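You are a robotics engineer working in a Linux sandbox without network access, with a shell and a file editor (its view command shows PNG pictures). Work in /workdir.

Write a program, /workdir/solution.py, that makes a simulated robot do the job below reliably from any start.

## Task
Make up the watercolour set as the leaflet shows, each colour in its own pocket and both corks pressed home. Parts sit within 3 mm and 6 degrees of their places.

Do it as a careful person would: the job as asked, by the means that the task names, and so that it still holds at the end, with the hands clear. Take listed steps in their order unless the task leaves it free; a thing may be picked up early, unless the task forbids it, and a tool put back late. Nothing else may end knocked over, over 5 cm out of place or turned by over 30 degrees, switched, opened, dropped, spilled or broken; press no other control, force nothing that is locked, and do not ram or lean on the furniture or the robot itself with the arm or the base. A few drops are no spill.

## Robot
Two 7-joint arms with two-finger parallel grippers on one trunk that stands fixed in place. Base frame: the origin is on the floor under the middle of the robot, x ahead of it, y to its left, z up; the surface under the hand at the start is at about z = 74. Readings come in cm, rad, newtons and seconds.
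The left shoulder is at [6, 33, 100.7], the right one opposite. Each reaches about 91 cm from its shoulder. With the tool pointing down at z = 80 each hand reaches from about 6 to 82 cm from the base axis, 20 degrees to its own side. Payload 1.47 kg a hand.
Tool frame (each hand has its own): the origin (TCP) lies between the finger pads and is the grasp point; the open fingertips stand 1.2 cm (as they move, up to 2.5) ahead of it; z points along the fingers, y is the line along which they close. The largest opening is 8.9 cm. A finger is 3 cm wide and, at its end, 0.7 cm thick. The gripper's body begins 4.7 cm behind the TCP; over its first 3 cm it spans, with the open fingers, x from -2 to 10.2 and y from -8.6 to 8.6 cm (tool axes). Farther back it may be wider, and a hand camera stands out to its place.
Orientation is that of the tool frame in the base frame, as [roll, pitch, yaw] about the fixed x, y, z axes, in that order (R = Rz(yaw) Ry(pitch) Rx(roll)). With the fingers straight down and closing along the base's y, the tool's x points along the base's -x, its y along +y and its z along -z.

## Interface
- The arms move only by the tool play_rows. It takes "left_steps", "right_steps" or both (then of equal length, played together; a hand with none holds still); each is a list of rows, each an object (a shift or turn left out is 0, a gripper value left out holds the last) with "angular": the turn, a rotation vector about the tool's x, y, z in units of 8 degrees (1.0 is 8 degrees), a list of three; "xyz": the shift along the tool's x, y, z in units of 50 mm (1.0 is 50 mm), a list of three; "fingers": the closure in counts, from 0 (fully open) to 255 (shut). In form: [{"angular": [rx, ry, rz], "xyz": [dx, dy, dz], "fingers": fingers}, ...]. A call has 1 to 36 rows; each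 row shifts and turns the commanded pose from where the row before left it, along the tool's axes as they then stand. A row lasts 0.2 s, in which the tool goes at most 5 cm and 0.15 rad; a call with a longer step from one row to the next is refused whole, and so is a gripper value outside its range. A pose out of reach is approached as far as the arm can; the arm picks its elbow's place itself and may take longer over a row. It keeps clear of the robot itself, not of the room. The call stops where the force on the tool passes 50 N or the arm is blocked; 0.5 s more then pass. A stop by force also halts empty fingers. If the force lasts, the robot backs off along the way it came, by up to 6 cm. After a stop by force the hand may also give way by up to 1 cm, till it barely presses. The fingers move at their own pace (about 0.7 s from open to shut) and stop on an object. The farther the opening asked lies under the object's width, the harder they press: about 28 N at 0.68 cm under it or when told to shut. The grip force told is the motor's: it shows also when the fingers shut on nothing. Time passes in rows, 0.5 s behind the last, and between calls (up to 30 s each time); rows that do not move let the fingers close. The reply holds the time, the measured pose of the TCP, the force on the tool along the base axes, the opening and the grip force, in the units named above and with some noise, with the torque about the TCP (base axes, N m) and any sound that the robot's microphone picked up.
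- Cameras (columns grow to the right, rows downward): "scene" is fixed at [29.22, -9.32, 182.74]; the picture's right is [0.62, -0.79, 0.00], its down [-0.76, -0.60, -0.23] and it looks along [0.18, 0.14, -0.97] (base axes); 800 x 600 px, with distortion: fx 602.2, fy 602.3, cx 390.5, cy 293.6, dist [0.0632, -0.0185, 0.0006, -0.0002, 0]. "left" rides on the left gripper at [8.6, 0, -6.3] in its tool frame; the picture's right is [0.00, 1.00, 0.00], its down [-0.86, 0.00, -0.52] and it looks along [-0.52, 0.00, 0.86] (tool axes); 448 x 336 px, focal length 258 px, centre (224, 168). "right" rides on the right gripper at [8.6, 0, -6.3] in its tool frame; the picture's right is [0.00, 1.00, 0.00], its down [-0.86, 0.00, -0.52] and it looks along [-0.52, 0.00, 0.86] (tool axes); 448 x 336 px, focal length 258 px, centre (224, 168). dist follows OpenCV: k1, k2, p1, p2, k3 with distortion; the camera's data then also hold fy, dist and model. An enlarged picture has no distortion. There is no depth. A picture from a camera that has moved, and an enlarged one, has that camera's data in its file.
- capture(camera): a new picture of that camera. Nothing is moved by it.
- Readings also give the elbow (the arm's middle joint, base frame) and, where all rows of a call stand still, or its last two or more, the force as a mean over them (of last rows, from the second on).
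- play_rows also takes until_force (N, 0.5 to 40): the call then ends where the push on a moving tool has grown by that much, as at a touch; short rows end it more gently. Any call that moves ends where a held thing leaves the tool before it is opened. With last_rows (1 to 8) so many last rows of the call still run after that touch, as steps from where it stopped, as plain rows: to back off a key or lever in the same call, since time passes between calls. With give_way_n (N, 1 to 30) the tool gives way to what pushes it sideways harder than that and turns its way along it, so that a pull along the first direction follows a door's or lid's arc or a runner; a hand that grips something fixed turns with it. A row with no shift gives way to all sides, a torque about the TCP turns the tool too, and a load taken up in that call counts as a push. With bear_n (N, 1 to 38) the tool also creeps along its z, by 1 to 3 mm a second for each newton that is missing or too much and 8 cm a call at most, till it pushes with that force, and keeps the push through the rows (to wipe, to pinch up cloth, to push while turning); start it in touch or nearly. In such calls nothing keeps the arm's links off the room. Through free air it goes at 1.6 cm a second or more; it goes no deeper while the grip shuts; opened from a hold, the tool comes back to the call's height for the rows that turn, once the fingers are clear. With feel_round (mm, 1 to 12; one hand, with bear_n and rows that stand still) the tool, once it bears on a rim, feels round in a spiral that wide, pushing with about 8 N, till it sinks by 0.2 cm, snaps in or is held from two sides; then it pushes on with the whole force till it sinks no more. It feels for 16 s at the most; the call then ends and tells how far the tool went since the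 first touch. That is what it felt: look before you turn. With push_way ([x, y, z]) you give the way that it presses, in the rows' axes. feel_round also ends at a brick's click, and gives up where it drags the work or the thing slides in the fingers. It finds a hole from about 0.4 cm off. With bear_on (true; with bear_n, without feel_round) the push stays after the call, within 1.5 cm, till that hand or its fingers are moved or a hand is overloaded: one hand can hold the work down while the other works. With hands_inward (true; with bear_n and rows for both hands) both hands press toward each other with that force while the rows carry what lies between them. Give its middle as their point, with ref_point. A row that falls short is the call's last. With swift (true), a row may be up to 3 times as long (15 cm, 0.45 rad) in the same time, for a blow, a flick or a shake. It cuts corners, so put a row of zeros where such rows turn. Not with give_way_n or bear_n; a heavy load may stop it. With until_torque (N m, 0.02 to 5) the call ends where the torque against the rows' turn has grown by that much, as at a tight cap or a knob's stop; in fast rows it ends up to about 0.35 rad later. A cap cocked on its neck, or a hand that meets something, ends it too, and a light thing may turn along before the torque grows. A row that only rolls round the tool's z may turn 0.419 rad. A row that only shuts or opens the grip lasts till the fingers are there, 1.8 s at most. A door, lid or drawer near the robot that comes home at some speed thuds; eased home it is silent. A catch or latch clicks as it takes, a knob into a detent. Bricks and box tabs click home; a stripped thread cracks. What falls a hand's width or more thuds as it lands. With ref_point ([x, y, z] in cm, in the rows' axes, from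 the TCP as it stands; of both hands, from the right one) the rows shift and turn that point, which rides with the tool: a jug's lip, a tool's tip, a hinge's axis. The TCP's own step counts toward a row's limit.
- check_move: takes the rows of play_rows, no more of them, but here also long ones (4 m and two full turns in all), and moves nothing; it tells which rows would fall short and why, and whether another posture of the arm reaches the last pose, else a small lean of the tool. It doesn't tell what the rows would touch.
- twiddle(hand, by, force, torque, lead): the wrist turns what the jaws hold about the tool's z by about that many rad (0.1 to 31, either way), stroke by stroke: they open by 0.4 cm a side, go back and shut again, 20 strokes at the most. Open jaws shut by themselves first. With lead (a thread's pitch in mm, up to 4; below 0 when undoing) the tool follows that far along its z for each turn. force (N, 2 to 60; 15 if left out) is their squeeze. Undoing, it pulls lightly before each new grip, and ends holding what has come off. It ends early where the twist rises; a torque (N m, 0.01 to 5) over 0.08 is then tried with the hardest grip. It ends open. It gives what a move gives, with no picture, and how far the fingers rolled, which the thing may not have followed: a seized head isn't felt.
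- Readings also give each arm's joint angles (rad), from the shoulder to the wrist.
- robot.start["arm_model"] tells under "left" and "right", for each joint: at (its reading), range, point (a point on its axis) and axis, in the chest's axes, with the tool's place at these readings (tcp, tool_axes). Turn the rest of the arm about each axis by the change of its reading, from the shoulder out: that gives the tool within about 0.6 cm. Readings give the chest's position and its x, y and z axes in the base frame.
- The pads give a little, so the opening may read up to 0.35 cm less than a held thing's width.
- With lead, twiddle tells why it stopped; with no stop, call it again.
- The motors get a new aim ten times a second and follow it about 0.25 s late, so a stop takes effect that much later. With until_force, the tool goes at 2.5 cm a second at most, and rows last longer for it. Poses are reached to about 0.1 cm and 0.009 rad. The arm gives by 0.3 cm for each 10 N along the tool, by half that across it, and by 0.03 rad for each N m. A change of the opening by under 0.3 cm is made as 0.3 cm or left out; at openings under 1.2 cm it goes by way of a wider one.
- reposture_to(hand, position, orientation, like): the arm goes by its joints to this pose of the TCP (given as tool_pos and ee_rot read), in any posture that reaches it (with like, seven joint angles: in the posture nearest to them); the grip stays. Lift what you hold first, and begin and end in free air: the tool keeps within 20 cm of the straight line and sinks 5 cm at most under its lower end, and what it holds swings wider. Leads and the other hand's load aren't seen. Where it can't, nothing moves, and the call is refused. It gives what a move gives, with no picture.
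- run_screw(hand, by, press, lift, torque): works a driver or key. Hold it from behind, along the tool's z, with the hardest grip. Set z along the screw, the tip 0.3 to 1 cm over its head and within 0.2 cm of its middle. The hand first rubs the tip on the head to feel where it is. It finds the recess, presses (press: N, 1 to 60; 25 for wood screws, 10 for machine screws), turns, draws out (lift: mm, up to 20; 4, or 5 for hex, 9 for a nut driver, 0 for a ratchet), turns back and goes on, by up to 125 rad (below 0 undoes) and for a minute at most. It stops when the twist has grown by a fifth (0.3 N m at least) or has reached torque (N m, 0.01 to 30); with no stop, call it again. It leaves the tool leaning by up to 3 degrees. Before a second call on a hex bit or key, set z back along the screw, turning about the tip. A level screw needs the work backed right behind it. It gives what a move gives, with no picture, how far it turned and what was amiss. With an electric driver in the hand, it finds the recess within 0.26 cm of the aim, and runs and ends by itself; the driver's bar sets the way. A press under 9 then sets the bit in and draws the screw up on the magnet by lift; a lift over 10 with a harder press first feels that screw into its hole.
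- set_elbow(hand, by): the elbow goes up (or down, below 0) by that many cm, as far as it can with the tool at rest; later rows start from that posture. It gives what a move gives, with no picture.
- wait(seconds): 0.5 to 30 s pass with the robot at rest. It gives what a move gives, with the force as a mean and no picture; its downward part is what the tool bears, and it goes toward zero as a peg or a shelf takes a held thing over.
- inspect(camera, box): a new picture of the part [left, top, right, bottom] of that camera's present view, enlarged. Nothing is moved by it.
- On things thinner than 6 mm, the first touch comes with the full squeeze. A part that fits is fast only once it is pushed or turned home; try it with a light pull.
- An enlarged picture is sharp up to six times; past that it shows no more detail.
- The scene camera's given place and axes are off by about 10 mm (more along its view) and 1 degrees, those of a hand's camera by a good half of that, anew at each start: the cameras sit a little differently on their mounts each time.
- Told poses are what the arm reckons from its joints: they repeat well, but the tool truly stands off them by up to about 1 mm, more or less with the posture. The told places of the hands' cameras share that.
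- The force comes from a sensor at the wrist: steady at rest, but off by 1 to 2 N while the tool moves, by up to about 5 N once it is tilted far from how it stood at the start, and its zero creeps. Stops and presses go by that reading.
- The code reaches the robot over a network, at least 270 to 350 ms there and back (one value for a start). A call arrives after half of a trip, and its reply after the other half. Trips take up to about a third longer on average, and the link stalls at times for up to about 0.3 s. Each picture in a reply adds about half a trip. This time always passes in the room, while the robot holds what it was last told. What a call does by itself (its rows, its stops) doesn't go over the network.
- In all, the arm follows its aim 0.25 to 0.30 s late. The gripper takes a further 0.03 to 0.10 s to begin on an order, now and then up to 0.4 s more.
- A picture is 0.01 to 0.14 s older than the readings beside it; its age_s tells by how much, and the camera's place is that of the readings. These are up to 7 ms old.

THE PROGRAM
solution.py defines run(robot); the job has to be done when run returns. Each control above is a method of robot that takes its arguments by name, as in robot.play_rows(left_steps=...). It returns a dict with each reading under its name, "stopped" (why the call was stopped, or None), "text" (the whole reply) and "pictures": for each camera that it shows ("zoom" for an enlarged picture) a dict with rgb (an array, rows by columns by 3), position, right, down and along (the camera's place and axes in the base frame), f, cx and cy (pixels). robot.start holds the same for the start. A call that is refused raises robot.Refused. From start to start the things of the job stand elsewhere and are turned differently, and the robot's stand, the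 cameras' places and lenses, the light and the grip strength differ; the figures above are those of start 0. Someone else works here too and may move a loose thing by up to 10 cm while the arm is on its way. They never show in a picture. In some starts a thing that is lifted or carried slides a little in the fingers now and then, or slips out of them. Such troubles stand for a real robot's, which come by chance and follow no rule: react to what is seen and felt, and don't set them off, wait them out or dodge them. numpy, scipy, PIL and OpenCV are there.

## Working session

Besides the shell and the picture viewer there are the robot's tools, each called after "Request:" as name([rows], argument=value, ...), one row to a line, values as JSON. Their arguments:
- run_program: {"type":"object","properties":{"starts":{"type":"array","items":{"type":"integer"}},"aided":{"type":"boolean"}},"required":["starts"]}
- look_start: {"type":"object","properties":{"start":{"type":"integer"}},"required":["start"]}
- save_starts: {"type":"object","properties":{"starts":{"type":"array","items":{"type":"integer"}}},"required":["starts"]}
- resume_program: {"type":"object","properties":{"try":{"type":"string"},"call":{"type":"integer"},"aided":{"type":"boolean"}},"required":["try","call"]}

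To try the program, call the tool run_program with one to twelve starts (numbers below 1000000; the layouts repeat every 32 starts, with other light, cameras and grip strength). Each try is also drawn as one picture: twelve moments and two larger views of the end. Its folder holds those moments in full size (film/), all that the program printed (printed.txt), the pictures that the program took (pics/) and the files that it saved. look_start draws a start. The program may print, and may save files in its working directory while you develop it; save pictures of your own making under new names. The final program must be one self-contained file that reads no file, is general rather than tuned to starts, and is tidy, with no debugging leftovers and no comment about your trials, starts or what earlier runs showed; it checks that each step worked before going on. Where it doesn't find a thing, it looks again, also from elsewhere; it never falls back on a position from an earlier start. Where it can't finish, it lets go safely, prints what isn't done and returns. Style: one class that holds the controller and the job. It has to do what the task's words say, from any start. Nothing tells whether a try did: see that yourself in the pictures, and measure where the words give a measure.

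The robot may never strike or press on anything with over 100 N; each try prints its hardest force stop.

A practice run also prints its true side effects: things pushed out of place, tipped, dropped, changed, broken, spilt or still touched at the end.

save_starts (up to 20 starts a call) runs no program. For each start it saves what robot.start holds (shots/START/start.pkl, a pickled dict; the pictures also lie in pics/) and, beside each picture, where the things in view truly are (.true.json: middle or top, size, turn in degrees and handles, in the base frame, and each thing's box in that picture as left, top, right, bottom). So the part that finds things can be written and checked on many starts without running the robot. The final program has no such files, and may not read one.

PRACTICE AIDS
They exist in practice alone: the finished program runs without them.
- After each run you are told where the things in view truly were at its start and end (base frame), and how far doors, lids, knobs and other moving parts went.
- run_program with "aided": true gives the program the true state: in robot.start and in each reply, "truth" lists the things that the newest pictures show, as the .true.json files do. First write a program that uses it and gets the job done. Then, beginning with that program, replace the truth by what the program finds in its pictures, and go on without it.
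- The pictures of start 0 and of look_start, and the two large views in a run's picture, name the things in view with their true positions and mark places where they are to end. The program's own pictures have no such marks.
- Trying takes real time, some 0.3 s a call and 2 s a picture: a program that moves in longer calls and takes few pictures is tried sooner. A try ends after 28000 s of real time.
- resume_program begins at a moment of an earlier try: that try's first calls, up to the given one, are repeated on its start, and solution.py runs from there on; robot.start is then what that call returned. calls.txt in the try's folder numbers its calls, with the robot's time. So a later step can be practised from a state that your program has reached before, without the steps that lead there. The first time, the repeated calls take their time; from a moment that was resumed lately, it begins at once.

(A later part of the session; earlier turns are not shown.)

```bash
cd /workdir && cat src/60_find.py src/70_plan.py
```

```text
    # ------------------------------------------------------------------ finding things

    @staticmethod
    def kind(name):
        return PARTS[name][0] if name in PARTS else name

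    @staticmethod
    def label(name):
        """The name under which a thing is seen: the corks are alike."""
        return "cork" if name in CORKED else name

    def tint(self, colour):
        """Hue in degrees, saturation and lightness of a colour given as a share of the table's."""
        red, green, blue = np.moveaxis(np.log(colour + 0.1), -1, 0)
        a, b = red - green + 0.12, green - blue + 0.15
        return np.degrees(np.arctan2(b, a)), np.hypot(a, b), (red + green + blue) / 3

    def recognise(self, view, kind, pose):
        """The label that the colours at this pose speak for, or None."""
        top = BODY[kind][3]
        radii = {"pan": (0.6, 0), "jar": (1.58, 0.7), "cork": (1.0, 2.4), "dish": (2.45, 3.3),
                 "holder": (2.2, 0.3), "block": (1.0, 1.2)}[kind]
        zones = [self.ring(radius, top) if radius else self.rectangle(1.21, 1.71, top) for radius in radii]
        first, second = (self.tint(self.colour(view, pose, zone)) for zone in zones)
        if kind == "cork" and second[1] > first[1] - 0.08:
            return None
        fits = []
        for label, (looks_like, hue, *bounds) in LOOKS.items():
            off = 20.0 if hue is None else abs(self.wrap(first[0] - hue, 360))
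            values = (first[1], first[2], second[2] - first[2])
            if looks_like == kind and off < 24 and all(low <= v <= high for v, (low, high) in zip(values, bounds)):
                fits.append((off, label))
        return min(fits)[1] if fits else None

    def sight(self, view, kind, centre, reach, foot=TABLE, near_yaw=None):
        """The things of this kind that stand within reach of centre, the clearest first."""
        found = []
        for score, pose in self.match(view, kind, centre, reach, foot, 0.3 if kind == "block" else 0.42, near_yaw)[:40]:
            if self.recognise(view, kind, pose) is None:
                continue
            large = kind == "block"
            freedom = (0.5, 0.5, 1.0, 0.02, 0.02, 0.05) if large else (0.5, 0.5, 0.02, 0.001, 0.001, 0.2)
            pixel = np.linalg.norm(self.camera(view)[:3, 3] - pose[:3, 3]) / view["lens"][0, 0]
            spans = (6, 4, 3, 2) if large else (max(3, round(0.25 / pixel)), 3, 2)
            pose, share, traced = self.refine(view, pose, self.top_edges(kind), freedom, spans)
            label = self.recognise(view, kind, pose)
            if label and share > 0.5:
                found.append({"label": label, "pose": pose, "merit": score * share, "view": view, "traced": traced})
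        return sorted(found, key=lambda sighting: -sighting["merit"])

    def is_print(self, sighting):
        """Whether a sighting lies on the leaflet's picture or on the block rather than on the table."""
        kind, view = LOOKS[sighting["label"]][0], sighting["view"]
        top = self.apply(sighting["pose"], (0, 0, BODY[kind][3]))
        ray = np.linspace(top, self.camera(view)[:3, 3], 60)
        if self.leaflet is not None and self.leaflet_distance(ray).min() < 0:
            return True
        return kind != "block" and self.body_distance(top[None] * (1, 1, 0), "block", self.block)[0] < 0.5

    def scan(self, view, centre, reach, kinds=("pan", "jar", "cork", "dish", "holder")):
        sightings = [s for kind in kinds for s in self.sight(view, kind, centre, reach)]
        return [s for s in sightings if s["merit"] > 0.3 and not self.is_print(s)]

    def cluster(self, sightings, labels, apart):
        """For each wanted label the group of sightings, at one spot, that speaks for it most."""
        groups = []
        for sighting in sorted(sightings, key=lambda s: -s["merit"]):
            for group in groups:
                if group[0]["label"] == sighting["label"] and self.gap(group[0]["pose"], sighting["pose"]) < apart:
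                    group.append(sighting)
                    break
            else:
                groups.append([sighting])
        labels, chosen = list(labels), []
        for group in sorted(groups, key=lambda g: -sum(s["merit"] ** 2 for s in g)):
            taken = any(self.gap(group[0]["pose"], other[0]["pose"]) < 2.5 for other in chosen)
            if group[0]["label"] in labels and not taken:
                labels.remove(group[0]["label"])
                chosen.append(group)
        return chosen

    @staticmethod
    def gap(a, b):
        return np.linalg.norm(a[:2, 3] - b[:2, 3])

    def level(self, pose, foot=TABLE):
        return self.upright(*pose[:2, 3], foot, self.yaw(pose))

    def view_stance(self, target, distance, heading, tilt):
        """The stance from which the camera has the target in the middle of its picture."""
        turn = self.tool_pose((0, 0, 0, heading, tilt)) @ MOUNT
        return np.r_[np.array(target) - turn[:3, 2] * distance - turn[:3, 3], heading, tilt]

    def find_leaflet(self, views):
        """The pose of the leaflet's lower edge (x leads under the board) that the pictures bear out best."""
        def on_board(ys, zs):
            return [(z * LEAFLET_LEAN, y, z) for y in ys for z in zs]

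        across = np.linspace(-20, 20, 11)
        white = on_board(across, (0.6, 2, 5, 9, 13, 17))
        beside = on_board((-24, -22, 22, 24), (1, 5, 9, 13, 17)) + [(x, y, 0) for x in (-1, -3) for y in across]
        maps = []
        for view in views:
            red, _, blue = np.moveaxis(np.log(view["image"] / self.table_colour[view["hand"]] + 0.1), -1, 0)
            maps.append(cv2.GaussianBlur(np.clip(2 * blue - red - 0.2, 0, 0.5).astype(np.float32), (0, 0), 2))

        def best(xs, ys, yaws):
            spots = np.array(list(itertools.product(xs, ys, [TABLE])))
            options = []
            for yaw in yaws:
                score = 0
                for points, sign in ((white, 1), (beside, -1)):
                    world = spots[:, None] + self.apply(self.upright(0, 0, 0, yaw), points)
                    pixels = [self.project(view, world) for view in views]
                    total = sum(self.sample(image, p).sum(1) for image, p in zip(maps, pixels))
                    seen = sum(self.sample(view["free"], p).sum(1) for view, p in zip(views, pixels))
                    score = score + sign * total / (seen + 20.0)
                options.append((score.max(), *spots[score.argmax(), :2], yaw))
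            return max(options)

        score, x, y, yaw = best(np.arange(55, 105, 2.0), np.arange(-45, 46, 3.0), np.radians(np.arange(-36, 37, 6)))
        near = np.linspace(-1, 1, 9)
        score, x, y, yaw = best(x + 2 * near, y + 3 * near, yaw + 0.1 * near)
        return self.upright(x, y, TABLE, yaw) if score > 0.08 else None

    def calibrate(self, hand, groups):
        """Finds how the hand's camera truly sits, from things that it saw from several sides."""
        groups = [[s for s in group if s["view"]["hand"] == hand] for group in groups]
        groups = [group for group in groups if len(group) > 1]
        columns = [[] for _ in range(6)]
        for index, group in enumerate(groups):
            kind = LOOKS[group[0]["label"]][0]
            for s in group:
                points, pixels, normals = s["traced"]
                turn = self.yaw(s["pose"]) - self.yaw(group[0]["pose"])
                turn -= self.wrap(turn, {"pan": np.pi, "holder": np.pi / 2, "block": 2 * np.pi}.get(kind, 1e-6))
                lens, count = s["view"]["lens"], len(points)
                values = (self.apply(self.upright(0, 0, 0, turn), points), (pixels - lens[:2, 2]) / lens[0, 0],
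                          normals * lens[0, 0], [index] * count, [np.linalg.inv(s["view"]["told"])] * count,
                          [0.6 if kind == "block" else 1.0] * count)
                for column, value in zip(columns, values):
                    column.extend(value)
        if len(groups) < 2:
            return
        points, rays, normals, owner, inverse, weight = map(np.array, columns)

        def misfit(x):
            px, py, yaw = x[7:].reshape(-1, 3)[owner].T
            c, s = np.cos(yaw), np.sin(yaw)
            world = np.c_[px + c * points[:, 0] - s * points[:, 1], py + s * points[:, 0] + c * points[:, 1],
                          TABLE + x[6] + points[:, 2], 0 * c + 1]
            local = self.apply(np.linalg.inv(self.pose(x[:3], x[3:6])), np.einsum("nij,nj->ni", inverse, world)[:, :3])
            error = ((local[:, :2] / local[:, 2:] - rays) * normals).sum(1) * weight
            return np.r_[error, x[:3], x[3:6] * 50, x[6] * 10, x[9::3] - start[9::3]]

        start = np.r_[np.zeros(7), np.ravel([(*g[0]["pose"][:2, 3], self.yaw(g[0]["pose"])) for g in groups])]
        x = start
        for width in (3.0, 0.5):
            x = least_squares(misfit, x, loss="cauchy", f_scale=width, x_scale="jac", max_nfev=25).x
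        self.mount_error[hand] = self.pose(x[:3], x[3:6])
        self.calibration = x, np.median(abs(misfit(x)))

    def survey_views(self, hand, spots):
        """Pictures of the table from high up; each spot is x, y (to the hand's own side), heading and tilt."""
        self.use(hand)
        views = []
        for x, y, distance, heading, tilt in spots:
            side = SIDE[hand]
            stance = self.view_stance((x, y * side, TABLE), distance, np.radians(heading) * side, np.radians(tilt))
            if self.travel(hand, stance, opening=8.9):
                views.append(self.look(hand))
        return views

    def aim_point(self, view):
        camera = self.camera(view)
        return camera[:3, 3] + camera[:3, 2] * (TABLE - camera[2, 3]) / camera[2, 2]

    def survey(self):
        """Finds the block, the leaflet and the parts, and calibrates both hand cameras on them."""
        high = ((52, 40, 44, 0, 31), (73, 36, 44, 0, 38), (71, 8, 44, 0, 38), (50, 10, 44, 0, 31))
        views = []
        for hand in SIDE:
            views += self.survey_views(hand, high)
            patches = [self.from_above(view, (58, 10 * SIDE[hand]), 20, TABLE, 0.5) for view in views[-len(high):]]
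            self.table_colour[hand] = np.median(np.vstack([image[valid > 0] for image, valid, _ in patches]), 0)
        self.leaflet = self.find_leaflet([view for view in views if self.aim_point(view)[0] > 60])
        blocks = []
        for view in sorted(views, key=lambda v: abs(self.aim_point(v)[1])):
            if sum(s["merit"] > 0.35 for s in blocks) < 2:
                blocks += [s for s in self.sight(view, "block", self.aim_point(view), 30) if not self.is_print(s)]
        if not blocks:
            return
        self.block = self.level(max(blocks, key=lambda s: s["merit"])["pose"])
        labels = [self.label(name) for name in PARTS] + ["holder"]
        groups = self.cluster([s for view in views for s in self.scan(view, self.aim_point(view), 36)], labels, 3.0)
        self.take_in(groups)
        self.table_outline = cv2.convexHull(np.float32(
            [*(pose[:2, 3] for pose in self.loose.values()), *self.apply(self.block, self.hull("block"))[:, :2]]))
        for hand in reversed(SIDE):
            x, y = self.calibration_spot(hand)
            turned = [(x, y, 30, heading, tilt) for heading, tilt in ((-95, 0), (-50, 30), (0, 0), (50, 30), (95, 0))]
            for view in self.survey_views(hand, turned):
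                views.append(view)
                for group in groups:
                    label, pose = group[0]["label"], group[0]["pose"]
                    if self.shown(view, pose[None, :3, 3])[0]:
                        group += [s for s in self.sight(view, LOOKS[label][0], pose[:2, 3], 3.0)
                                  if s["label"] == label and s["merit"] > 0.4][:1]
        blocks = [s for view in views for s in self.sight(view, "block", self.block[:2, 3], 3.0,
                                                          near_yaw=self.yaw(self.block))[:1]]
        for hand in SIDE:
            self.calibrate(hand, groups + [blocks])
        for group in groups + [blocks]:
            best = max(group, key=lambda s: s["merit"])
            kind = LOOKS[best["label"]][0]
            again = self.sight(best["view"], kind, best["pose"][:2, 3], 2.5, near_yaw=self.yaw(best["pose"]))
            group[0] = again[0] if again else best
        self.block = self.level(blocks[0]["pose"])
        self.loose = {}
        self.take_in(groups)

    def calibration_spot(self, hand):
        """A spot near the block (y to the hand's own side) that the hand can look at from all sides."""
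        shoulder = self.shoulder(hand)[:2]
        out = self.block[:2, 3] - shoulder
        x, y = shoulder + out * min(1.0, 53.0 / np.linalg.norm(out))
        return x, y * SIDE[hand]

    def take_in(self, groups):
        """Enters these groups of sightings as the things that are still missing."""
        for group in groups:
            for name in (*PARTS, "holder"):
                if self.label(name) == group[0]["label"] and name not in self.loose and name not in self.placed:
                    self.loose[name] = self.level(group[0]["pose"])
                    break

    # ------------------------------------------------------------------ planning

    def seat(self, name):
        """The pose that a part has in the finished set."""
        return self.block @ self.pose(PARTS[name][1])

    def socket(self):
        return self.block @ self.pose((*PARTS["brush"][1][:2], BODY["block"][3]))

    def standing(self, name):
        """A loose part's pose; the brush stands in its holder."""
        if name == "brush" and "holder" in self.loose:
            return self.loose["holder"] @ self.pose(0.6 * UP)
        return self.loose.get(name)

    def bodies(self, without=()):
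        """Kind and pose of all that is known to stand on the table or in the block."""
        things = dict(self.loose)
        if self.block is not None:
            things.update({name: self.seat(name) for name in self.placed}, block=self.block, socket=self.socket())
        if "brush" not in self.placed and "holder" in self.loose:
            things["brush"] = self.standing("brush")
        without = (*without, self.held and self.held[0])
        return [(self.kind(name), pose) for name, pose in things.items() if name not in without]

    def body_distance(self, points, kind, pose):
        """How far the points lie beside or over a body."""
        half_x, half_y, radius, top = BODY[kind]
        local = self.apply(np.linalg.inv(pose), points)
        out = abs(local[..., :2]) - (half_x - radius, half_y - radius)
        beside = np.linalg.norm(np.maximum(out, 0), axis=-1) + np.minimum(out.max(-1), 0) - radius
        return np.maximum(beside, local[..., 2] - top)

    def leaflet_distance(self, points):
        x, y, z = np.moveaxis(self.apply(np.linalg.inv(self.leaflet), points), -1, 0)
        ahead = (z * LEAFLET_LEAN - x) / np.hypot(1, LEAFLET_LEAN)
        return np.max([ahead, abs(y) - LEAFLET_HALF, z - LEAFLET_HEIGHT, x - 20], 0)

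    def hand_points(self, opening):
        """Points on the hand's outside, each with the extra room that it is given."""
        half, tip = opening / 2, self.fingertip(opening)
        finger = [(0, tip, 0), (0.7, tip, 0), (0.75, tip - 1.2, 0), (1.35, tip - 1.6, 0), (1.5, tip - 3.8, 0.2),
                  (2.5, -2.3, 0.5), (3.6, -3.5, 0.5), (4.8, -4.8, 0.5)]
        points = [(x, sign * (half + y), z, room) for x in np.linspace(-1.5, 1.5, 5) for sign in (-1, 1)
                  for y, z, room in finger]
        boxes = [((-2.6, 0, 2.6), (-4.8, -2.4, 0, 2.4, 4.8), (-4.3,)), ((-3.7, 3.7), (-5, -2.5, 0, 2.5, 5), (-9, -13)),
                 ((-5.5,), (-3, -1, 1, 3), (-6.1, -9.9)), ((7.0, 8.7, 10.3), (-1.3, 1.3), (-4.6, -7.5)),
                 ((5.0,), (0,), (-8.2,)), ((-4.5, 4.5), (-4.5, 0, 4.5), (-18, -23, -28))]
        return np.array(points + [(*point, 0.6) for box in boxes for point in itertools.product(*box)])

    def clearance(self, stances, opening, without=(), load=()):
        """For each stance the least room round the hand and its load (points in the tool's frame)."""
        points = np.vstack([self.hand_points(opening), *(np.r_[point, 0] for point in load)])
        world = np.array([self.apply(self.tool_pose(stance), points[:, :3]) for stance in stances])
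        room = np.where(points[:, 3] > 0, world[..., 2] - TABLE, 9.0)
        for kind, pose in self.bodies(without):
            room = np.minimum(room, self.body_distance(world, kind, pose) - (0.4 if kind == "brush" else 0.0))
        if self.leaflet is not None:
            room = np.minimum(room, self.leaflet_distance(world) - 0.8)
        return (room - points[:, 3]).min(1)

    def spare_reach(self, hand, stances):
        """For each stance how much farther the arm could stretch."""
        spare = []
        for stance in stances:
            along = self.tool_pose(stance)[:3, 2]
            out = stance[:3] - 24.7 * along - self.shoulder(hand)
            lengthwise = out @ along
            spare.append(ARM_LENGTH - np.hypot(np.linalg.norm(out - lengthwise * along) - 7.6, lengthwise))
        return np.array(spare)

    def outward(self, hand, place):
        return np.arctan2(*(place[:2] - self.shoulder(hand)[:2])[::-1])

    def find_way(self, hand, start, goal, opening):
        """The lowest clear way between two stances, drawn back toward the shoulder if need be."""
        load = self.apply(self.held[1], self.hull(self.kind(self.held[0]))) if self.held else ()
        wanted = min(1.2, self.clearance([start, goal], opening, load=load).min() - 0.05)
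        spare = min(0.5, self.spare_reach(hand, [start, goal]).min() - 0.05)
        short = np.linalg.norm((goal - start)[:2]) < 3 and abs(goal[3] - start[3]) < 0.2
        lowest = max(start[2], goal[2], 0 if self.held or short else TABLE + 17.5)
        for rise, back in sorted(itertools.product(np.arange(0, 32, 2.0), (0, 3, 7, 14)), key=sum):
            corners = []
            for end in (start, goal):
                angle = self.outward(hand, end)
                corners.append(np.r_[end[:2] - back * np.array([np.cos(angle), np.sin(angle)]), lowest + rise, end[3:]])
            way = self.between([start, *corners, goal], 1.5, 0.12)
            if self.spare_reach(hand, way).min() >= spare and self.clearance(way, opening, load=load).min() >= wanted:
                return [*corners, goal]
        return None

    def grasp_stance(self, pose, grasp, heading):
        """The stance that holds a part, standing at this pose, with this grasp."""
        tilt = grasp["tilt"]
        tips = pose[:3, 3] + grasp["ahead"] * np.array([np.cos(heading), np.sin(heading), 0])
        tips[2] += grasp["height"] + 1.5 * np.sin(tilt)
        along = self.tool_pose((0, 0, 0, heading, tilt))[:3, 2]
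        return np.r_[tips - along * self.fingertip(grasp["width"]), heading, tilt]

    def grasps(self, kind, for_seat):
        """The grasps of a kind: high ones that leave it free to enter its seat, or deep ones."""
        turns = (0.0, np.pi / 2) if kind == "pan" else (None,)
        for turn, tilt in itertools.product(turns, np.radians(np.arange(0, MOST_TILT[kind] + 1 if for_seat else 55, 6))):
            height = GRIP_HEIGHT[kind] if for_seat else {"jar": 1.2, "cork": 0.6 if tilt < 0.4 else 0.3}.get(kind, 0.3)
            ahead = 2.0 * np.sin(tilt) if for_seat and kind in ("pan", "dish", "cork") else 0.0
            yield {"turn": turn, "tilt": tilt, "height": height, "ahead": ahead,
                   "width": 2 * BODY[kind][0 if turn else 1]}

    def best_heading(self, hand, name, pose, grasp, play, without, near=None):
        """Cost and heading of the best way to hold a part at this pose, with the fingers play wider."""
        outward = self.outward(hand, pose[:3, 3])
        if grasp["turn"] is None:
            offsets = np.radians(np.arange(-105, 106, 15))
        else:
            offsets = self.wrap(self.yaw(pose) + grasp["turn"] + np.array([0, np.pi]) - outward)
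        if near is not None:
            offsets = offsets[[abs(outward + offsets - near).argmin()]]
        stances = np.array([self.grasp_stance(pose, grasp, outward + offset) for offset in offsets])
        lifted = stances + np.r_[RISE[self.kind(name)] * UP, 0, 0]
        spare = np.minimum(self.spare_reach(hand, stances), self.spare_reach(hand, lifted))
        if spare.max() < 0:
            return np.inf, 0.0
        room = self.clearance(stances, grasp["width"] + play, without)
        cost = 0.3 * offsets ** 2 + 0.5 * np.maximum(3 - spare, 0) ** 2 + 6 * np.maximum(1 - room, 0) ** 2
        cost[(spare < 0) | (room < 0.1) | (abs(offsets) > 2.05)] = np.inf
        return cost.min(), outward + offsets[cost.argmin()]

    def plan_move(self, name, source, goal=None):
        """The best hand and grasp to take a part from source to its seat, or to a goal on the table."""
        kind, plans = self.kind(name), []
        under = (name, "block", CORKED.get(name), kind == "brush" and "socket") if goal is None else (name,)
        target = self.seat(name) if goal is None else goal
        for hand, grasp in itertools.product(SIDE, self.grasps(kind, goal is None)):
            put_cost, put_heading = self.best_heading(hand, name, target, grasp, 0.6, under)
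            if put_cost == np.inf:
                continue
            for play in (1.4, 0.8):
                pick_cost, heading = self.best_heading(hand, name, source, grasp, play, (name,))
                cost = put_cost + pick_cost + 12 * grasp["tilt"] ** 2 + 2 * (1.4 - play) + 0.7 * (hand != self.hand)
                plans.append({"cost": cost, "hand": hand, "grasp": grasp, "play": play, "heading": heading,
                              "put_heading": put_heading, "goal": goal})
        plan = min(plans, key=lambda p: p["cost"], default=None)
        return plan if plan and plan["cost"] < np.inf else None

    def free_spots(self, name, near):
        """Roomy spots on the table, the handiest first."""
        spots = np.array([(x, y, TABLE) for x in np.arange(36, 80, 1.5) for y in np.arange(-50, 51, 1.5)
                          if cv2.pointPolygonTest(self.table_outline, (x, y), False) >= 0])
        room = np.min([self.body_distance(spots * (1, 1, 0), kind, pose) - 4 * (kind == "brush")
                       for kind, pose in self.bodies((name,))], 0)
        if self.leaflet is not None:
            room = np.minimum(room, self.leaflet_distance(spots) - 3)
        cost = np.linalg.norm(spots[:, :2] - near[:2], axis=1) + 6 * np.maximum(6.5 - room, 0)
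        chosen = []
        for index in np.argsort(cost):
            if room[index] > 3.4 and len(chosen) < 12 and all(np.linalg.norm(spots[index] - c) > 4 for c in chosen):
                chosen.append(spots[index])
        return chosen

    def plan(self, name):
        """How to move a part next: into its seat, or first to a spot from which that is easier."""
        source = self.standing(name)
        direct = self.plan_move(name, source)
        if name == "brush" or (direct and direct["cost"] < 6):
            return direct
        best, least = direct, direct["cost"] if direct else np.inf
        for spot in self.free_spots(name, np.array([48.0, 0.0])):
            for yaw in (0.0, np.pi / 2) if self.kind(name) == "pan" else (0.0,):
                goal = self.upright(*spot, yaw)
                second = self.plan_move(name, goal)
                first = second and second["cost"] + 3 < least and self.plan_move(name, source, goal)
                if first and second["cost"] + 0.3 * first["cost"] + 3 < least:
                    best, least = first, second["cost"] + 0.3 * first["cost"] + 3
        return best
```

```bash
cd /workdir && cat src/80_job.py src/90_run.py harness.py build.sh ed.py dev.py
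```

```text
    # ------------------------------------------------------------------ keeping track

    def observe(self, view, centre, reach):
        """Corrects what is known of the loose things by a picture. Gives the names that it shows."""
        seen = set()
        for sighting in sorted(self.scan(view, centre, reach), key=lambda s: -s["merit"]):
            pose = self.level(sighting["pose"])
            gaps = {name: self.gap(pose, known) for name, known in self.loose.items()}
            fitting = [name for name in (*PARTS, "holder") if self.label(name) == sighting["label"]
                       and name not in (*seen, *self.placed, self.held and self.held[0])]
            name = min(fitting, key=lambda n: gaps.get(n, 11.0), default=None)
            taken = any(gap < 2.5 for other, gap in gaps.items() if other != name)
            if name and (gaps.get(name, 9) < 1.5 or (not taken and sighting["merit"] > 0.45 and gaps.get(name, 0) < 12)):
                self.loose[name] = pose
                seen.add(name)
        return seen

    def hand_for(self, place):
        """The hand that is best placed to look at a spot."""
        return min(SIDE, key=lambda h: np.linalg.norm(place[:2] - self.shoulder(h)[:2]) + 10 * (h != self.hand))

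    def look_at(self, place, distance, turn=0.0):
        """A picture of a spot on the table, turned by so much from the arm's own direction."""
        hand = self.hand_for(place)
        self.use(hand)
        for tilt in np.radians((18, 30, 42, 54, 66)):
            stance = self.view_stance((*place[:2], TABLE), distance, self.outward(hand, place) + turn, tilt)
            if self.spare_reach(hand, [stance])[0] > 1 and self.clearance([stance], 8.9)[0] > 3:
                return self.look(hand) if self.travel(hand, stance, opening=8.9) else None
        return None

    def search(self, name):
        """Looks for a thing round where it was last seen, and then all over the table."""
        last = self.loose.pop(name, None)
        views = [] if last is None else [(last[:3, 3], 32, turn) for turn in (0.0, 0.9, -0.9)]
        views += [(np.array([x, y, TABLE]), 34, 0.0) for y in (45, 15, -15, -45) for x in (45, 70)]
        for place, distance, turn in views:
            view = self.look_at(place, distance, turn)
            if view and name in self.observe(view, self.aim_point(view), 26):
                return True
        return False

    def masked(self, view, without=()):
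        """The picture without what the load and the things that stand about cover."""
        view = dict(view, free=view["free"].copy())
        for kind, pose in self.bodies((*without, "block", "socket")):
            self.hide(view, self.apply(pose, self.hull(kind)))
        if self.held:
            self.hide(view, self.apply(view["tool"] @ self.held[1], self.hull(self.kind(self.held[0]))))
        return view

    def locate_block(self, view):
        """Fits the block to a close picture. Tells whether it is still where it was."""
        edges, freedom = self.top_edges("block"), (0.3, 0.3, 0.1, 0.004, 0.004, 0.02)
        outward = np.c_[edges[:, 4], -edges[:, 3]]
        toward = (np.linalg.inv(self.block) @ self.camera(view))[:2, 3] - edges[:, :2]
        far_wall = ((outward * toward).sum(1) < 0) & (abs(edges[:, :2]) < (14.5, 6.5)).all(1)
        edges[far_wall, :2] -= 0.05 * outward[far_wall]     # there the foot of the chamfer shows most
        pose, share, _ = self.refine(self.masked(view), self.level(self.block), edges, freedom, (6, 4, 3, 2))
        self.dbg2 = share
        if share > 0.45:
            self.block = pose
        return share > 0.45

    def search_block(self):
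        for turn in (0.0, 0.7, -0.7):
            view = self.look_at(self.block[:3, 3], 36, turn)
            found = self.sight(view, "block", self.block[:2, 3], 14) if view else []
            if found:
                self.block = self.level(found[0]["pose"])
                return True
        return False

    def locate_load(self, hand):
        """Measures how the load sits in the fingers, however it may have slid. Tells whether that worked."""
        name, inside = self.held
        around = self.hull(self.kind(name))[:, None] + 0.5 * np.vstack([np.eye(3), -np.eye(3)])
        view = self.look(hand, at=self.apply(self.told_pose(hand) @ inside, around.reshape(-1, 3)))
        return self.fit_load(view)

    def fit_load(self, view):
        name, inside = self.held
        kind, tool = self.kind(name), view["tool"]
        view = dict(view, free=np.ones_like(view["free"]))
        edges = self.load_edges(kind, (np.linalg.inv(tool @ inside) @ self.camera(view))[:3, 3])
        coarse, fine = (np.dstack(self.edge_fields(view["image"], blur, 0.03)) for blur in (1.5, 0.5))

        def score(fields, guess, slides):
            x, y = self.normals(view, tool @ guess, edges)[1].T
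            pixels = self.project(view, self.apply(tool, self.apply(guess, edges[:, :3]) + slides[:, None]))
            agreement = np.einsum("ijk,jk->i", self.sample(fields, pixels), np.c_[x * x - y * y, 2 * x * y])
            slid = np.linalg.norm((guess - inside)[:3, 3] + slides, axis=1)
            return agreement / len(edges) - 0.04 * slid - 0.5 * np.linalg.norm((guess - inside)[:3, 2])

        sight = (inside - MOUNT)[:3, 3] * (1, 0, 1) / np.linalg.norm((inside - MOUNT)[:3, 3])
        steps = itertools.product(np.arange(-1.2, 1.21, 0.04), np.arange(-0.12, 0.13, 0.04), np.arange(-1.0, 1.21, 0.2))
        slides = np.array(list(steps)) @ [np.cross(sight, (0, 1, 0)), (0, 1, 0), sight]
        pitch = 0.002 if kind == "cork" else 0.01
        freedom = (0.2, 0.2, 0.2, *((pitch, 0.004) if abs(inside[1, 0]) > 0.7 else (0.004, pitch)),
                   0.01 if kind == "pan" else 0.001)
        pads, fits = self.pose(self.fingertip(self.opening(view["hand"])) * UP), []
        for turn in np.radians([0] if kind == "cork" else np.arange(-12, 13, 3)):
            guess = pads @ self.pose(turn=(0, turn, 0)) @ np.linalg.inv(pads) @ inside
            scores = score(coarse, guess, slides)
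            for _ in range(2 if turn else 6):
                slide = slides[scores.argmax()]
                scores[np.linalg.norm(slides - slide, axis=1) < 0.07] = -1
                pose, share, _ = self.refine(view, tool @ self.pose(slide) @ guess, edges, freedom, (4, 3, 2))
                fit = np.linalg.inv(tool) @ pose
                fits.append((score(fine, fit, np.zeros((1, 3)))[0] + share, share, fit))
        merit, share, fit = max(fits, key=lambda item: item[0])
        self.dbg = merit, share
        if share > 0.6:
            self.held = name, fit
        return share > 0.6

    # ------------------------------------------------------------------ the job

    def holding(self, hand):
        """Whether the load is still in the fingers; if not, it is taken to lie below them."""
        name, inside = self.held
        width = 2 * BODY[self.kind(name)][0 if abs(inside[1, 0]) > 0.7 else 1]
        if abs(self.opening(hand) - width + 0.15) < 0.4:
            return True
        self.held = None
        self.loose[name] = self.level(self.told_pose(hand) @ inside)
        return False

    def pick(self, name, plan):
        """Looks at a part from just above, takes it and lifts it. Tells whether it is in the hand."""
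        hand, grasp, kind = plan["hand"], plan["grasp"], self.kind(name)
        rise, opening = np.r_[RISE[kind] * UP, 0, 0], grasp["width"] + plan["play"]
        expected, sought = self.standing(name), "holder" if name == "brush" else name
        self.use(hand)
        if not self.travel(hand, self.grasp_stance(expected, grasp, plan["heading"]) + rise, opening):
            return False
        if sought not in self.observe(self.look(hand), expected[:2, 3], 9.0):
            self.search(sought)
            return False
        pose = self.standing(name)
        cost, heading = self.best_heading(hand, name, pose, grasp, plan["play"], (name,), plan["heading"])
        if cost == np.inf or self.gap(pose, expected) > 1.5:
            return False
        stance = self.grasp_stance(pose, grasp, heading)
        self.move(hand, stance + rise * 0.8)
        if self.move(hand, stance, step=0.5, until_force=5):
            self.grip(hand, grasp["width"] - 0.8)
            turn = self.wrap(heading - self.yaw(pose), np.pi / 2 if kind == "pan" else 4 * np.pi)
            inside = np.linalg.inv(self.tool_pose(stance)) @ pose @ self.pose(turn=turn * UP)
            inside[1, 3] = 0
            self.held = name, inside
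            self.look(hand, at=self.apply(self.told_pose(hand) @ inside, self.hull(kind)))  # DEV
            if self.holding(hand):
                self.loose.pop(name, None)
                self.move(hand, stance + rise * 0.6, step=1.5)
                return self.holding(hand)
            self.grip(hand, opening)
        self.move(hand, stance + rise)
        return False

    def carry_stance(self, place, heading):
        """The stance at which the load stands upright with its foot at this place."""
        inside = self.held[1]
        tilt = np.arctan2(inside[0, 2], -inside[2, 2])
        return np.r_[place - self.apply(self.tool_pose((0, 0, 0, heading, tilt)), inside[:3, 3]), heading, tilt]

    def let_go(self, hand, play):
        """Opens the fingers by play and lifts them clear of what they held."""
        name, inside = self.held
        self.held = None
        self.grip(hand, self.opening(hand) + 0.15 + play)
        self.shift(hand, RISE[self.kind(name)] * UP, step=1.5)
        return self.level(self.command[hand] @ inside)

    def set_down(self, name, plan):
        """Stands the load on the table at the plan's goal."""
        hand, place = plan["hand"], plan["goal"][:3, 3]
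        self.travel(hand, self.carry_stance(place + 2.5 * UP, plan["put_heading"]))
        if self.holding(hand):
            self.touch_down(hand, self.apply(self.command[hand], self.held[1][:3, 3])[2] - TABLE + 0.5, 4)
            self.loose[name] = self.let_go(hand, 0.8)

    def insert(self, name, plan):
        """Carries the load over its seat, lines it up by the camera and lowers it in."""
        hand, kind, heading = plan["hand"], self.kind(name), plan["put_heading"]
        depth, seat = POCKET_DEPTH[kind], self.seat(name)[:3, 3]
        for attempt in range(2):
            self.travel(hand, self.carry_stance(seat + (depth + 2.5) * UP, heading))
            if not self.holding(hand):
                return False
            self.locate_load(hand)
            view = self.look(hand)
            if not self.locate_block(view):
                pass
            seat = self.locate_seat(name, view)
            if kind == "pan":
                heading += self.wrap(self.yaw(self.block) - self.yaw(view["tool"] @ self.held[1]), np.pi)
            stance = self.carry_stance(seat, heading)
            self.move(hand, stance + np.r_[(depth + 0.4) * UP, 0, 0], step=1.0)
            self.touch_down(hand, depth + 0.9, 3)
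            short = self.told_pose(hand)[2, 3] - stance[2]
            self.note("insert", name, attempt, short)
            if kind == "cork":
                self.press(hand, 30)
                short = self.told_pose(hand)[2, 3] - stance[2]
                self.note("pressed", name, short)
            if short < 0.35:
                self.let_go(hand, 0.6 if kind != "brush" else 2.0)
                self.placed.add(name)
                self.look(hand)
                if kind == "cork":  # DEV
                    st = self.stance[hand].copy()
                    self.grip(hand, 0)
                    self.move(hand, self.grasp_stance(self.pose(seat), dict(tilt=st[4], ahead=0, height=2.6, width=0), st[3]))
                    self.touch_down(hand, 1.5, 3)
                    self.note("touch", self.told_pose(hand))
                    for f in (15, 38):
                        self.press(hand, f)
                        self.note("press", self.told_pose(hand), self.readings[hand + "_mean force"])
                    self.move(hand, st)
                    self.grip(hand, 8.9)
                    self.look(hand)
                return True
        self.let_go(hand, 0.6)
        self.placed.add(name)
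        return False

    def press(self, hand, force):
        """Pushes straight down with this force."""
        down = self.command[hand][:3, :3].T @ -UP
        self.play(hand, [self.command[hand]] * 8, bear_n=force, push_way=down.tolist())

    def bring(self, name):
        """Takes one part to its seat, by as many moves and tries as that needs."""
        for _ in range(6):
            if self.standing(name) is None and not self.search("holder" if name == "brush" else name):
                return
            plan = self.plan(name)
            if plan is None:
                return
            if self.pick(name, plan):
                (self.insert if plan["goal"] is None else self.set_down)(name, plan)
            if name in self.placed:
                return

    def note(self, *a):
        pass

    def run(self):
        for hand in SIDE:
            self.get_ready(hand)
        self.survey()
        for name in PARTS:
            self.bring(name)
        self.use(None)


def run(robot):
    WatercolourJob(robot).run()


import pickle, time, traceback
np.set_printoptions(suppress=True, precision=2, linewidth=200)
_LOG = open('out.txt', 'w')
_NM = {'yellow': 'yellow pan', 'orange': 'orange pan', 'red': 'red pan', 'pink': 'pink pan', 'purple': 'purple pan', 'blue': 'blue pan', 'green': 'green pan', 'black': 'black pan', 'teal': 'teal jar', 'grey': 'grey jar', 'mixing': 'dish', 'drilled': 'holder', 'wash': 'brush', 'cork': 'cork', 'beech': 'block', 'leaflet': 'leaflet'}
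def _f(a):
    if isinstance(a, (float, np.floating)): return f'{a:.2f}'
    if isinstance(a, np.ndarray) and a.shape == (4, 4): return f'<{a[0,3]:.2f} {a[1,3]:.2f} {a[2,3]:.2f} y{np.degrees(np.arctan2(a[1,0],a[0,0])):.1f} t{np.degrees(np.arccos(min(1,abs(a[2,2])))):.1f}>'
    if isinstance(a, dict): return '{' + ' '.join(f'{k}:{_f(v)}' for k, v in a.items() if k not in ('view', 'traced')) + '}'
    if isinstance(a, (tuple, list)): return '(' + ' '.join(map(_f, a)) + ')'
    return str(a)
class Dev(WatercolourJob):
    def __init__(self, robot):
        self.log = []; self.truth = {}; self.n = 0; self.depth = 0; self.npic = 0
        super().__init__(robot); self.take(robot.start)
        self.log.append(dict(control='start', reply=robot.start))
    def take(self, reply):
        corks = []
        for t in reply.get('truth') or []:
            k = _NM.get(t['name'].split()[0], t['name'])
            if k == 'cork': corks.append(t)
            else: self.truth[k] = t
        if corks: self.truth['corks'] = corks
    def tr(self, name):
        ts = self.truth.get('corks', []) if name in CORKED else [self.truth[name]] if name in self.truth else []
        return ' | '.join(f"T{t['centre']} y{t['yaw']} t{t['tilt']} z{t['foot_top_z']}" for t in ts)
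    def note(self, *a):
        _LOG.write(f"[{self.n} {self.readings['t']:.0f}s] " + '  ' * self.depth + ' '.join(map(_f, a)) + '\n'); _LOG.flush()
    def state(self):
        return {k: pickle.loads(pickle.dumps(v)) for k, v in vars(self).items() if k not in ('robot', 'log', 'readings', 'truth')}
    def call(self, control, **a):
        st = self.state() if control in ('capture', 'inspect') else None
        self.n += 1
        try: r = super().call(control, **a)
        except Exception as e:
            self.n -= 1; self.note('REFUSED', control, e); raise
        self.take(r)
        rec = dict(r)
        if r.get('pictures'):
            rec['pictures'] = {k: dict(p, rgb=cv2.imencode('.png', p['rgb'])[1]) for k, p in r['pictures'].items()}
        self.log.append(dict(control=control, args=a, reply=rec, state=st, n=self.n))
        if r.get('stopped') and 'until_force' not in a: self.note('STOP', control, r['stopped'])
        if 'bear_n' in a: self.note('BEAR', r['text'].split('\n')[0][:300])
        return r
    def save(self):
        pickle.dump(self.log, open('log.pkl', 'wb'))
def _wrap(name, show):
    base = getattr(WatercolourJob, name, None)
    if base is None: return
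    def f(self, *a, **k):
        self.depth += 1
        try: r = base(self, *a, **k)
        finally: self.depth -= 1
        s = show(self, r, *a, **k)
        if s is not None: self.note(name, *s)
        return r
    setattr(Dev, name, f)
def _survey(s, r):
    s.note('cpu', time.process_time()); s.note('block', s.block, s.tr('block')); s.note('leaflet', s.leaflet, s.tr('leaflet'))
    for h in SIDE: s.note(h, s.mount_error[h][:3, 3], Rotation.from_matrix(s.mount_error[h][:3, :3]).as_rotvec() * 100, s.table_colour.get(h))
    for n in (*PARTS, 'holder'): s.note(n, s.loose.get(n), s.tr(n))
    return ()
_wrap('survey', _survey)
_wrap('plan', lambda s, r, n, *a: (n, r))
_wrap('pick', lambda s, r, n, p: (n, r, s.opening(p['hand']), s.held))
_wrap('travel', lambda s, r, h, g, *a, **k: None if r else ('FAILED', h, np.array(g), s.stance[h], s.readings[h + '_joint angles']))
_wrap('observe', lambda s, r, *a: [(n, s.loose[n], s.tr(n)) for n in r])
_wrap('search', lambda s, r, n: (n, r))
_wrap('search_block', lambda s, r: (r, s.block))
_wrap('locate_block', lambda s, r, *a: (r, s.block, s.tr('block')))
_wrap('locate_load', lambda s, r, h: (r, s.held[1][:3, 3], s.held[1][:3, :3].round(3).tolist()[0], s.told_pose(h) @ s.held[1], s.tr(s.held[0])) if s.held else (r,))
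_wrap('locate_seat', lambda s, r, n, *a: (r, s.apply(np.linalg.inv(s.block), r)) if r is not None else (r,))
_wrap('insert', lambda s, r, n, p: (n, r, s.tr(n)))
_wrap('holding', lambda s, r, h: None if r else ('LOST', s.opening(h)))
_wrap('get_ready', lambda s, r, h: (h, s.readings[h + '_joint angles']))
def run(robot):
    job = Dev(robot)
    try: job.run()
    except Exception: job.note(traceback.format_exc()); print(traceback.format_exc()[-600:])
    job.note('cpu', time.process_time()); job.save()
#!/bin/bash
cd /workdir; cat src/*.py > final.py
if [ "$1" = final ]; then cp final.py solution.py; else cat final.py harness.py $1 > solution.py; fi
python3 -m py_compile solution.py
def sub(f,a,b,n=1):
    import glob
    f=glob.glob(f'/workdir/src/{f}*.py')[0] if not f.endswith('.py') else f
    s=open(f).read(); assert s.count(a)>=1,(f,a); assert s.count(a)==n,(f,a,s.count(a)); open(f,'w').write(s.replace(a,b))
def rep(name,new):
    "replace a method by name"
    import glob,re
    for f in glob.glob('/workdir/src/*.py'):
        s=open(f).read()
        m=re.search(r'(    @staticmethod\n)?    def '+name+r'\(.*?(?=\n    (def |@|# ---)|\Z)',s,re.S)
        if m:
            t=s[:m.start()]+(new.strip('\n')+'\n' if new else '')+s[m.end()+(0 if new else 1):]
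            open(f,'w').write(t);return
    raise KeyError(name)
import numpy as np,cv2,pickle,glob,json,time,types
np.set_printoptions(suppress=True,precision=2,linewidth=220)
def load(files=None,stub=''):
    import os
    src=''.join(open(f).read() for f in (files or sorted(glob.glob('/workdir/src/*.py'))))
    m=types.ModuleType('sol');exec(compile(src,'sol','exec'),m.__dict__);return m
class Log:
    def __init__(s,d,m=None):
        s.L=pickle.load(open(f'/workdir/runs/{d}/log.pkl','rb'));s.m=m or load();s.start=s.L[0]['reply']
    def pics(s,control=None): return [e['n'] for e in s.L[1:] if e['control'] in ((control,) if control else ('capture','inspect'))]
    def at(s,n):
        "job state and view of call n"
        J=s.m.WatercolourJob(types.SimpleNamespace(start=s.start));e=s.L[n]
        for x in s.L[1:n]: J.readings.update(x['reply'])
        vars(J).update(pickle.loads(pickle.dumps(e['state'])))
        p=dict(list(e['reply']['pictures'].values())[0]);p['rgb']=cv2.imdecode(p['rgb'],1)
        v=J.as_view(e['args']['camera'],p);v['rgb']=p['rgb'];v['truth']=e['reply'].get('truth') or []
        return J,v
def truth_of(v,key,near=None):
    ts=[t for t in v['truth'] if key in t['name']]
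    if near is not None: ts.sort(key=lambda t:np.linalg.norm(np.array(t['centre'][:2])-near[:2]))
    return ts[0] if ts else None
def draw(J,v,pts=(),z=2,mask=False):
    im=v['rgb'].copy()
    if mask: im[v['free']==0]//=2
    im=cv2.resize(im,None,fx=z,fy=z,interpolation=cv2.INTER_CUBIC)
    for P,c in pts:
        for p in (J.project(v,P) if P.shape[-1]==3 else P): cv2.circle(im,tuple(int(round(x*16)) for x in np.clip((p+.5)*z-.5,-999,9999)),14,c,-1,cv2.LINE_AA,4)
    return im
def sheet(ims,cols,name='/tmp/s.png'):
    ims=list(ims)+[np.zeros_like(ims[0])]*(-len(ims)%cols)
    cv2.imwrite(name,np.vstack([np.hstack(ims[i:i+cols]) for i in range(0,len(ims),cols)])[...,::-1])
```

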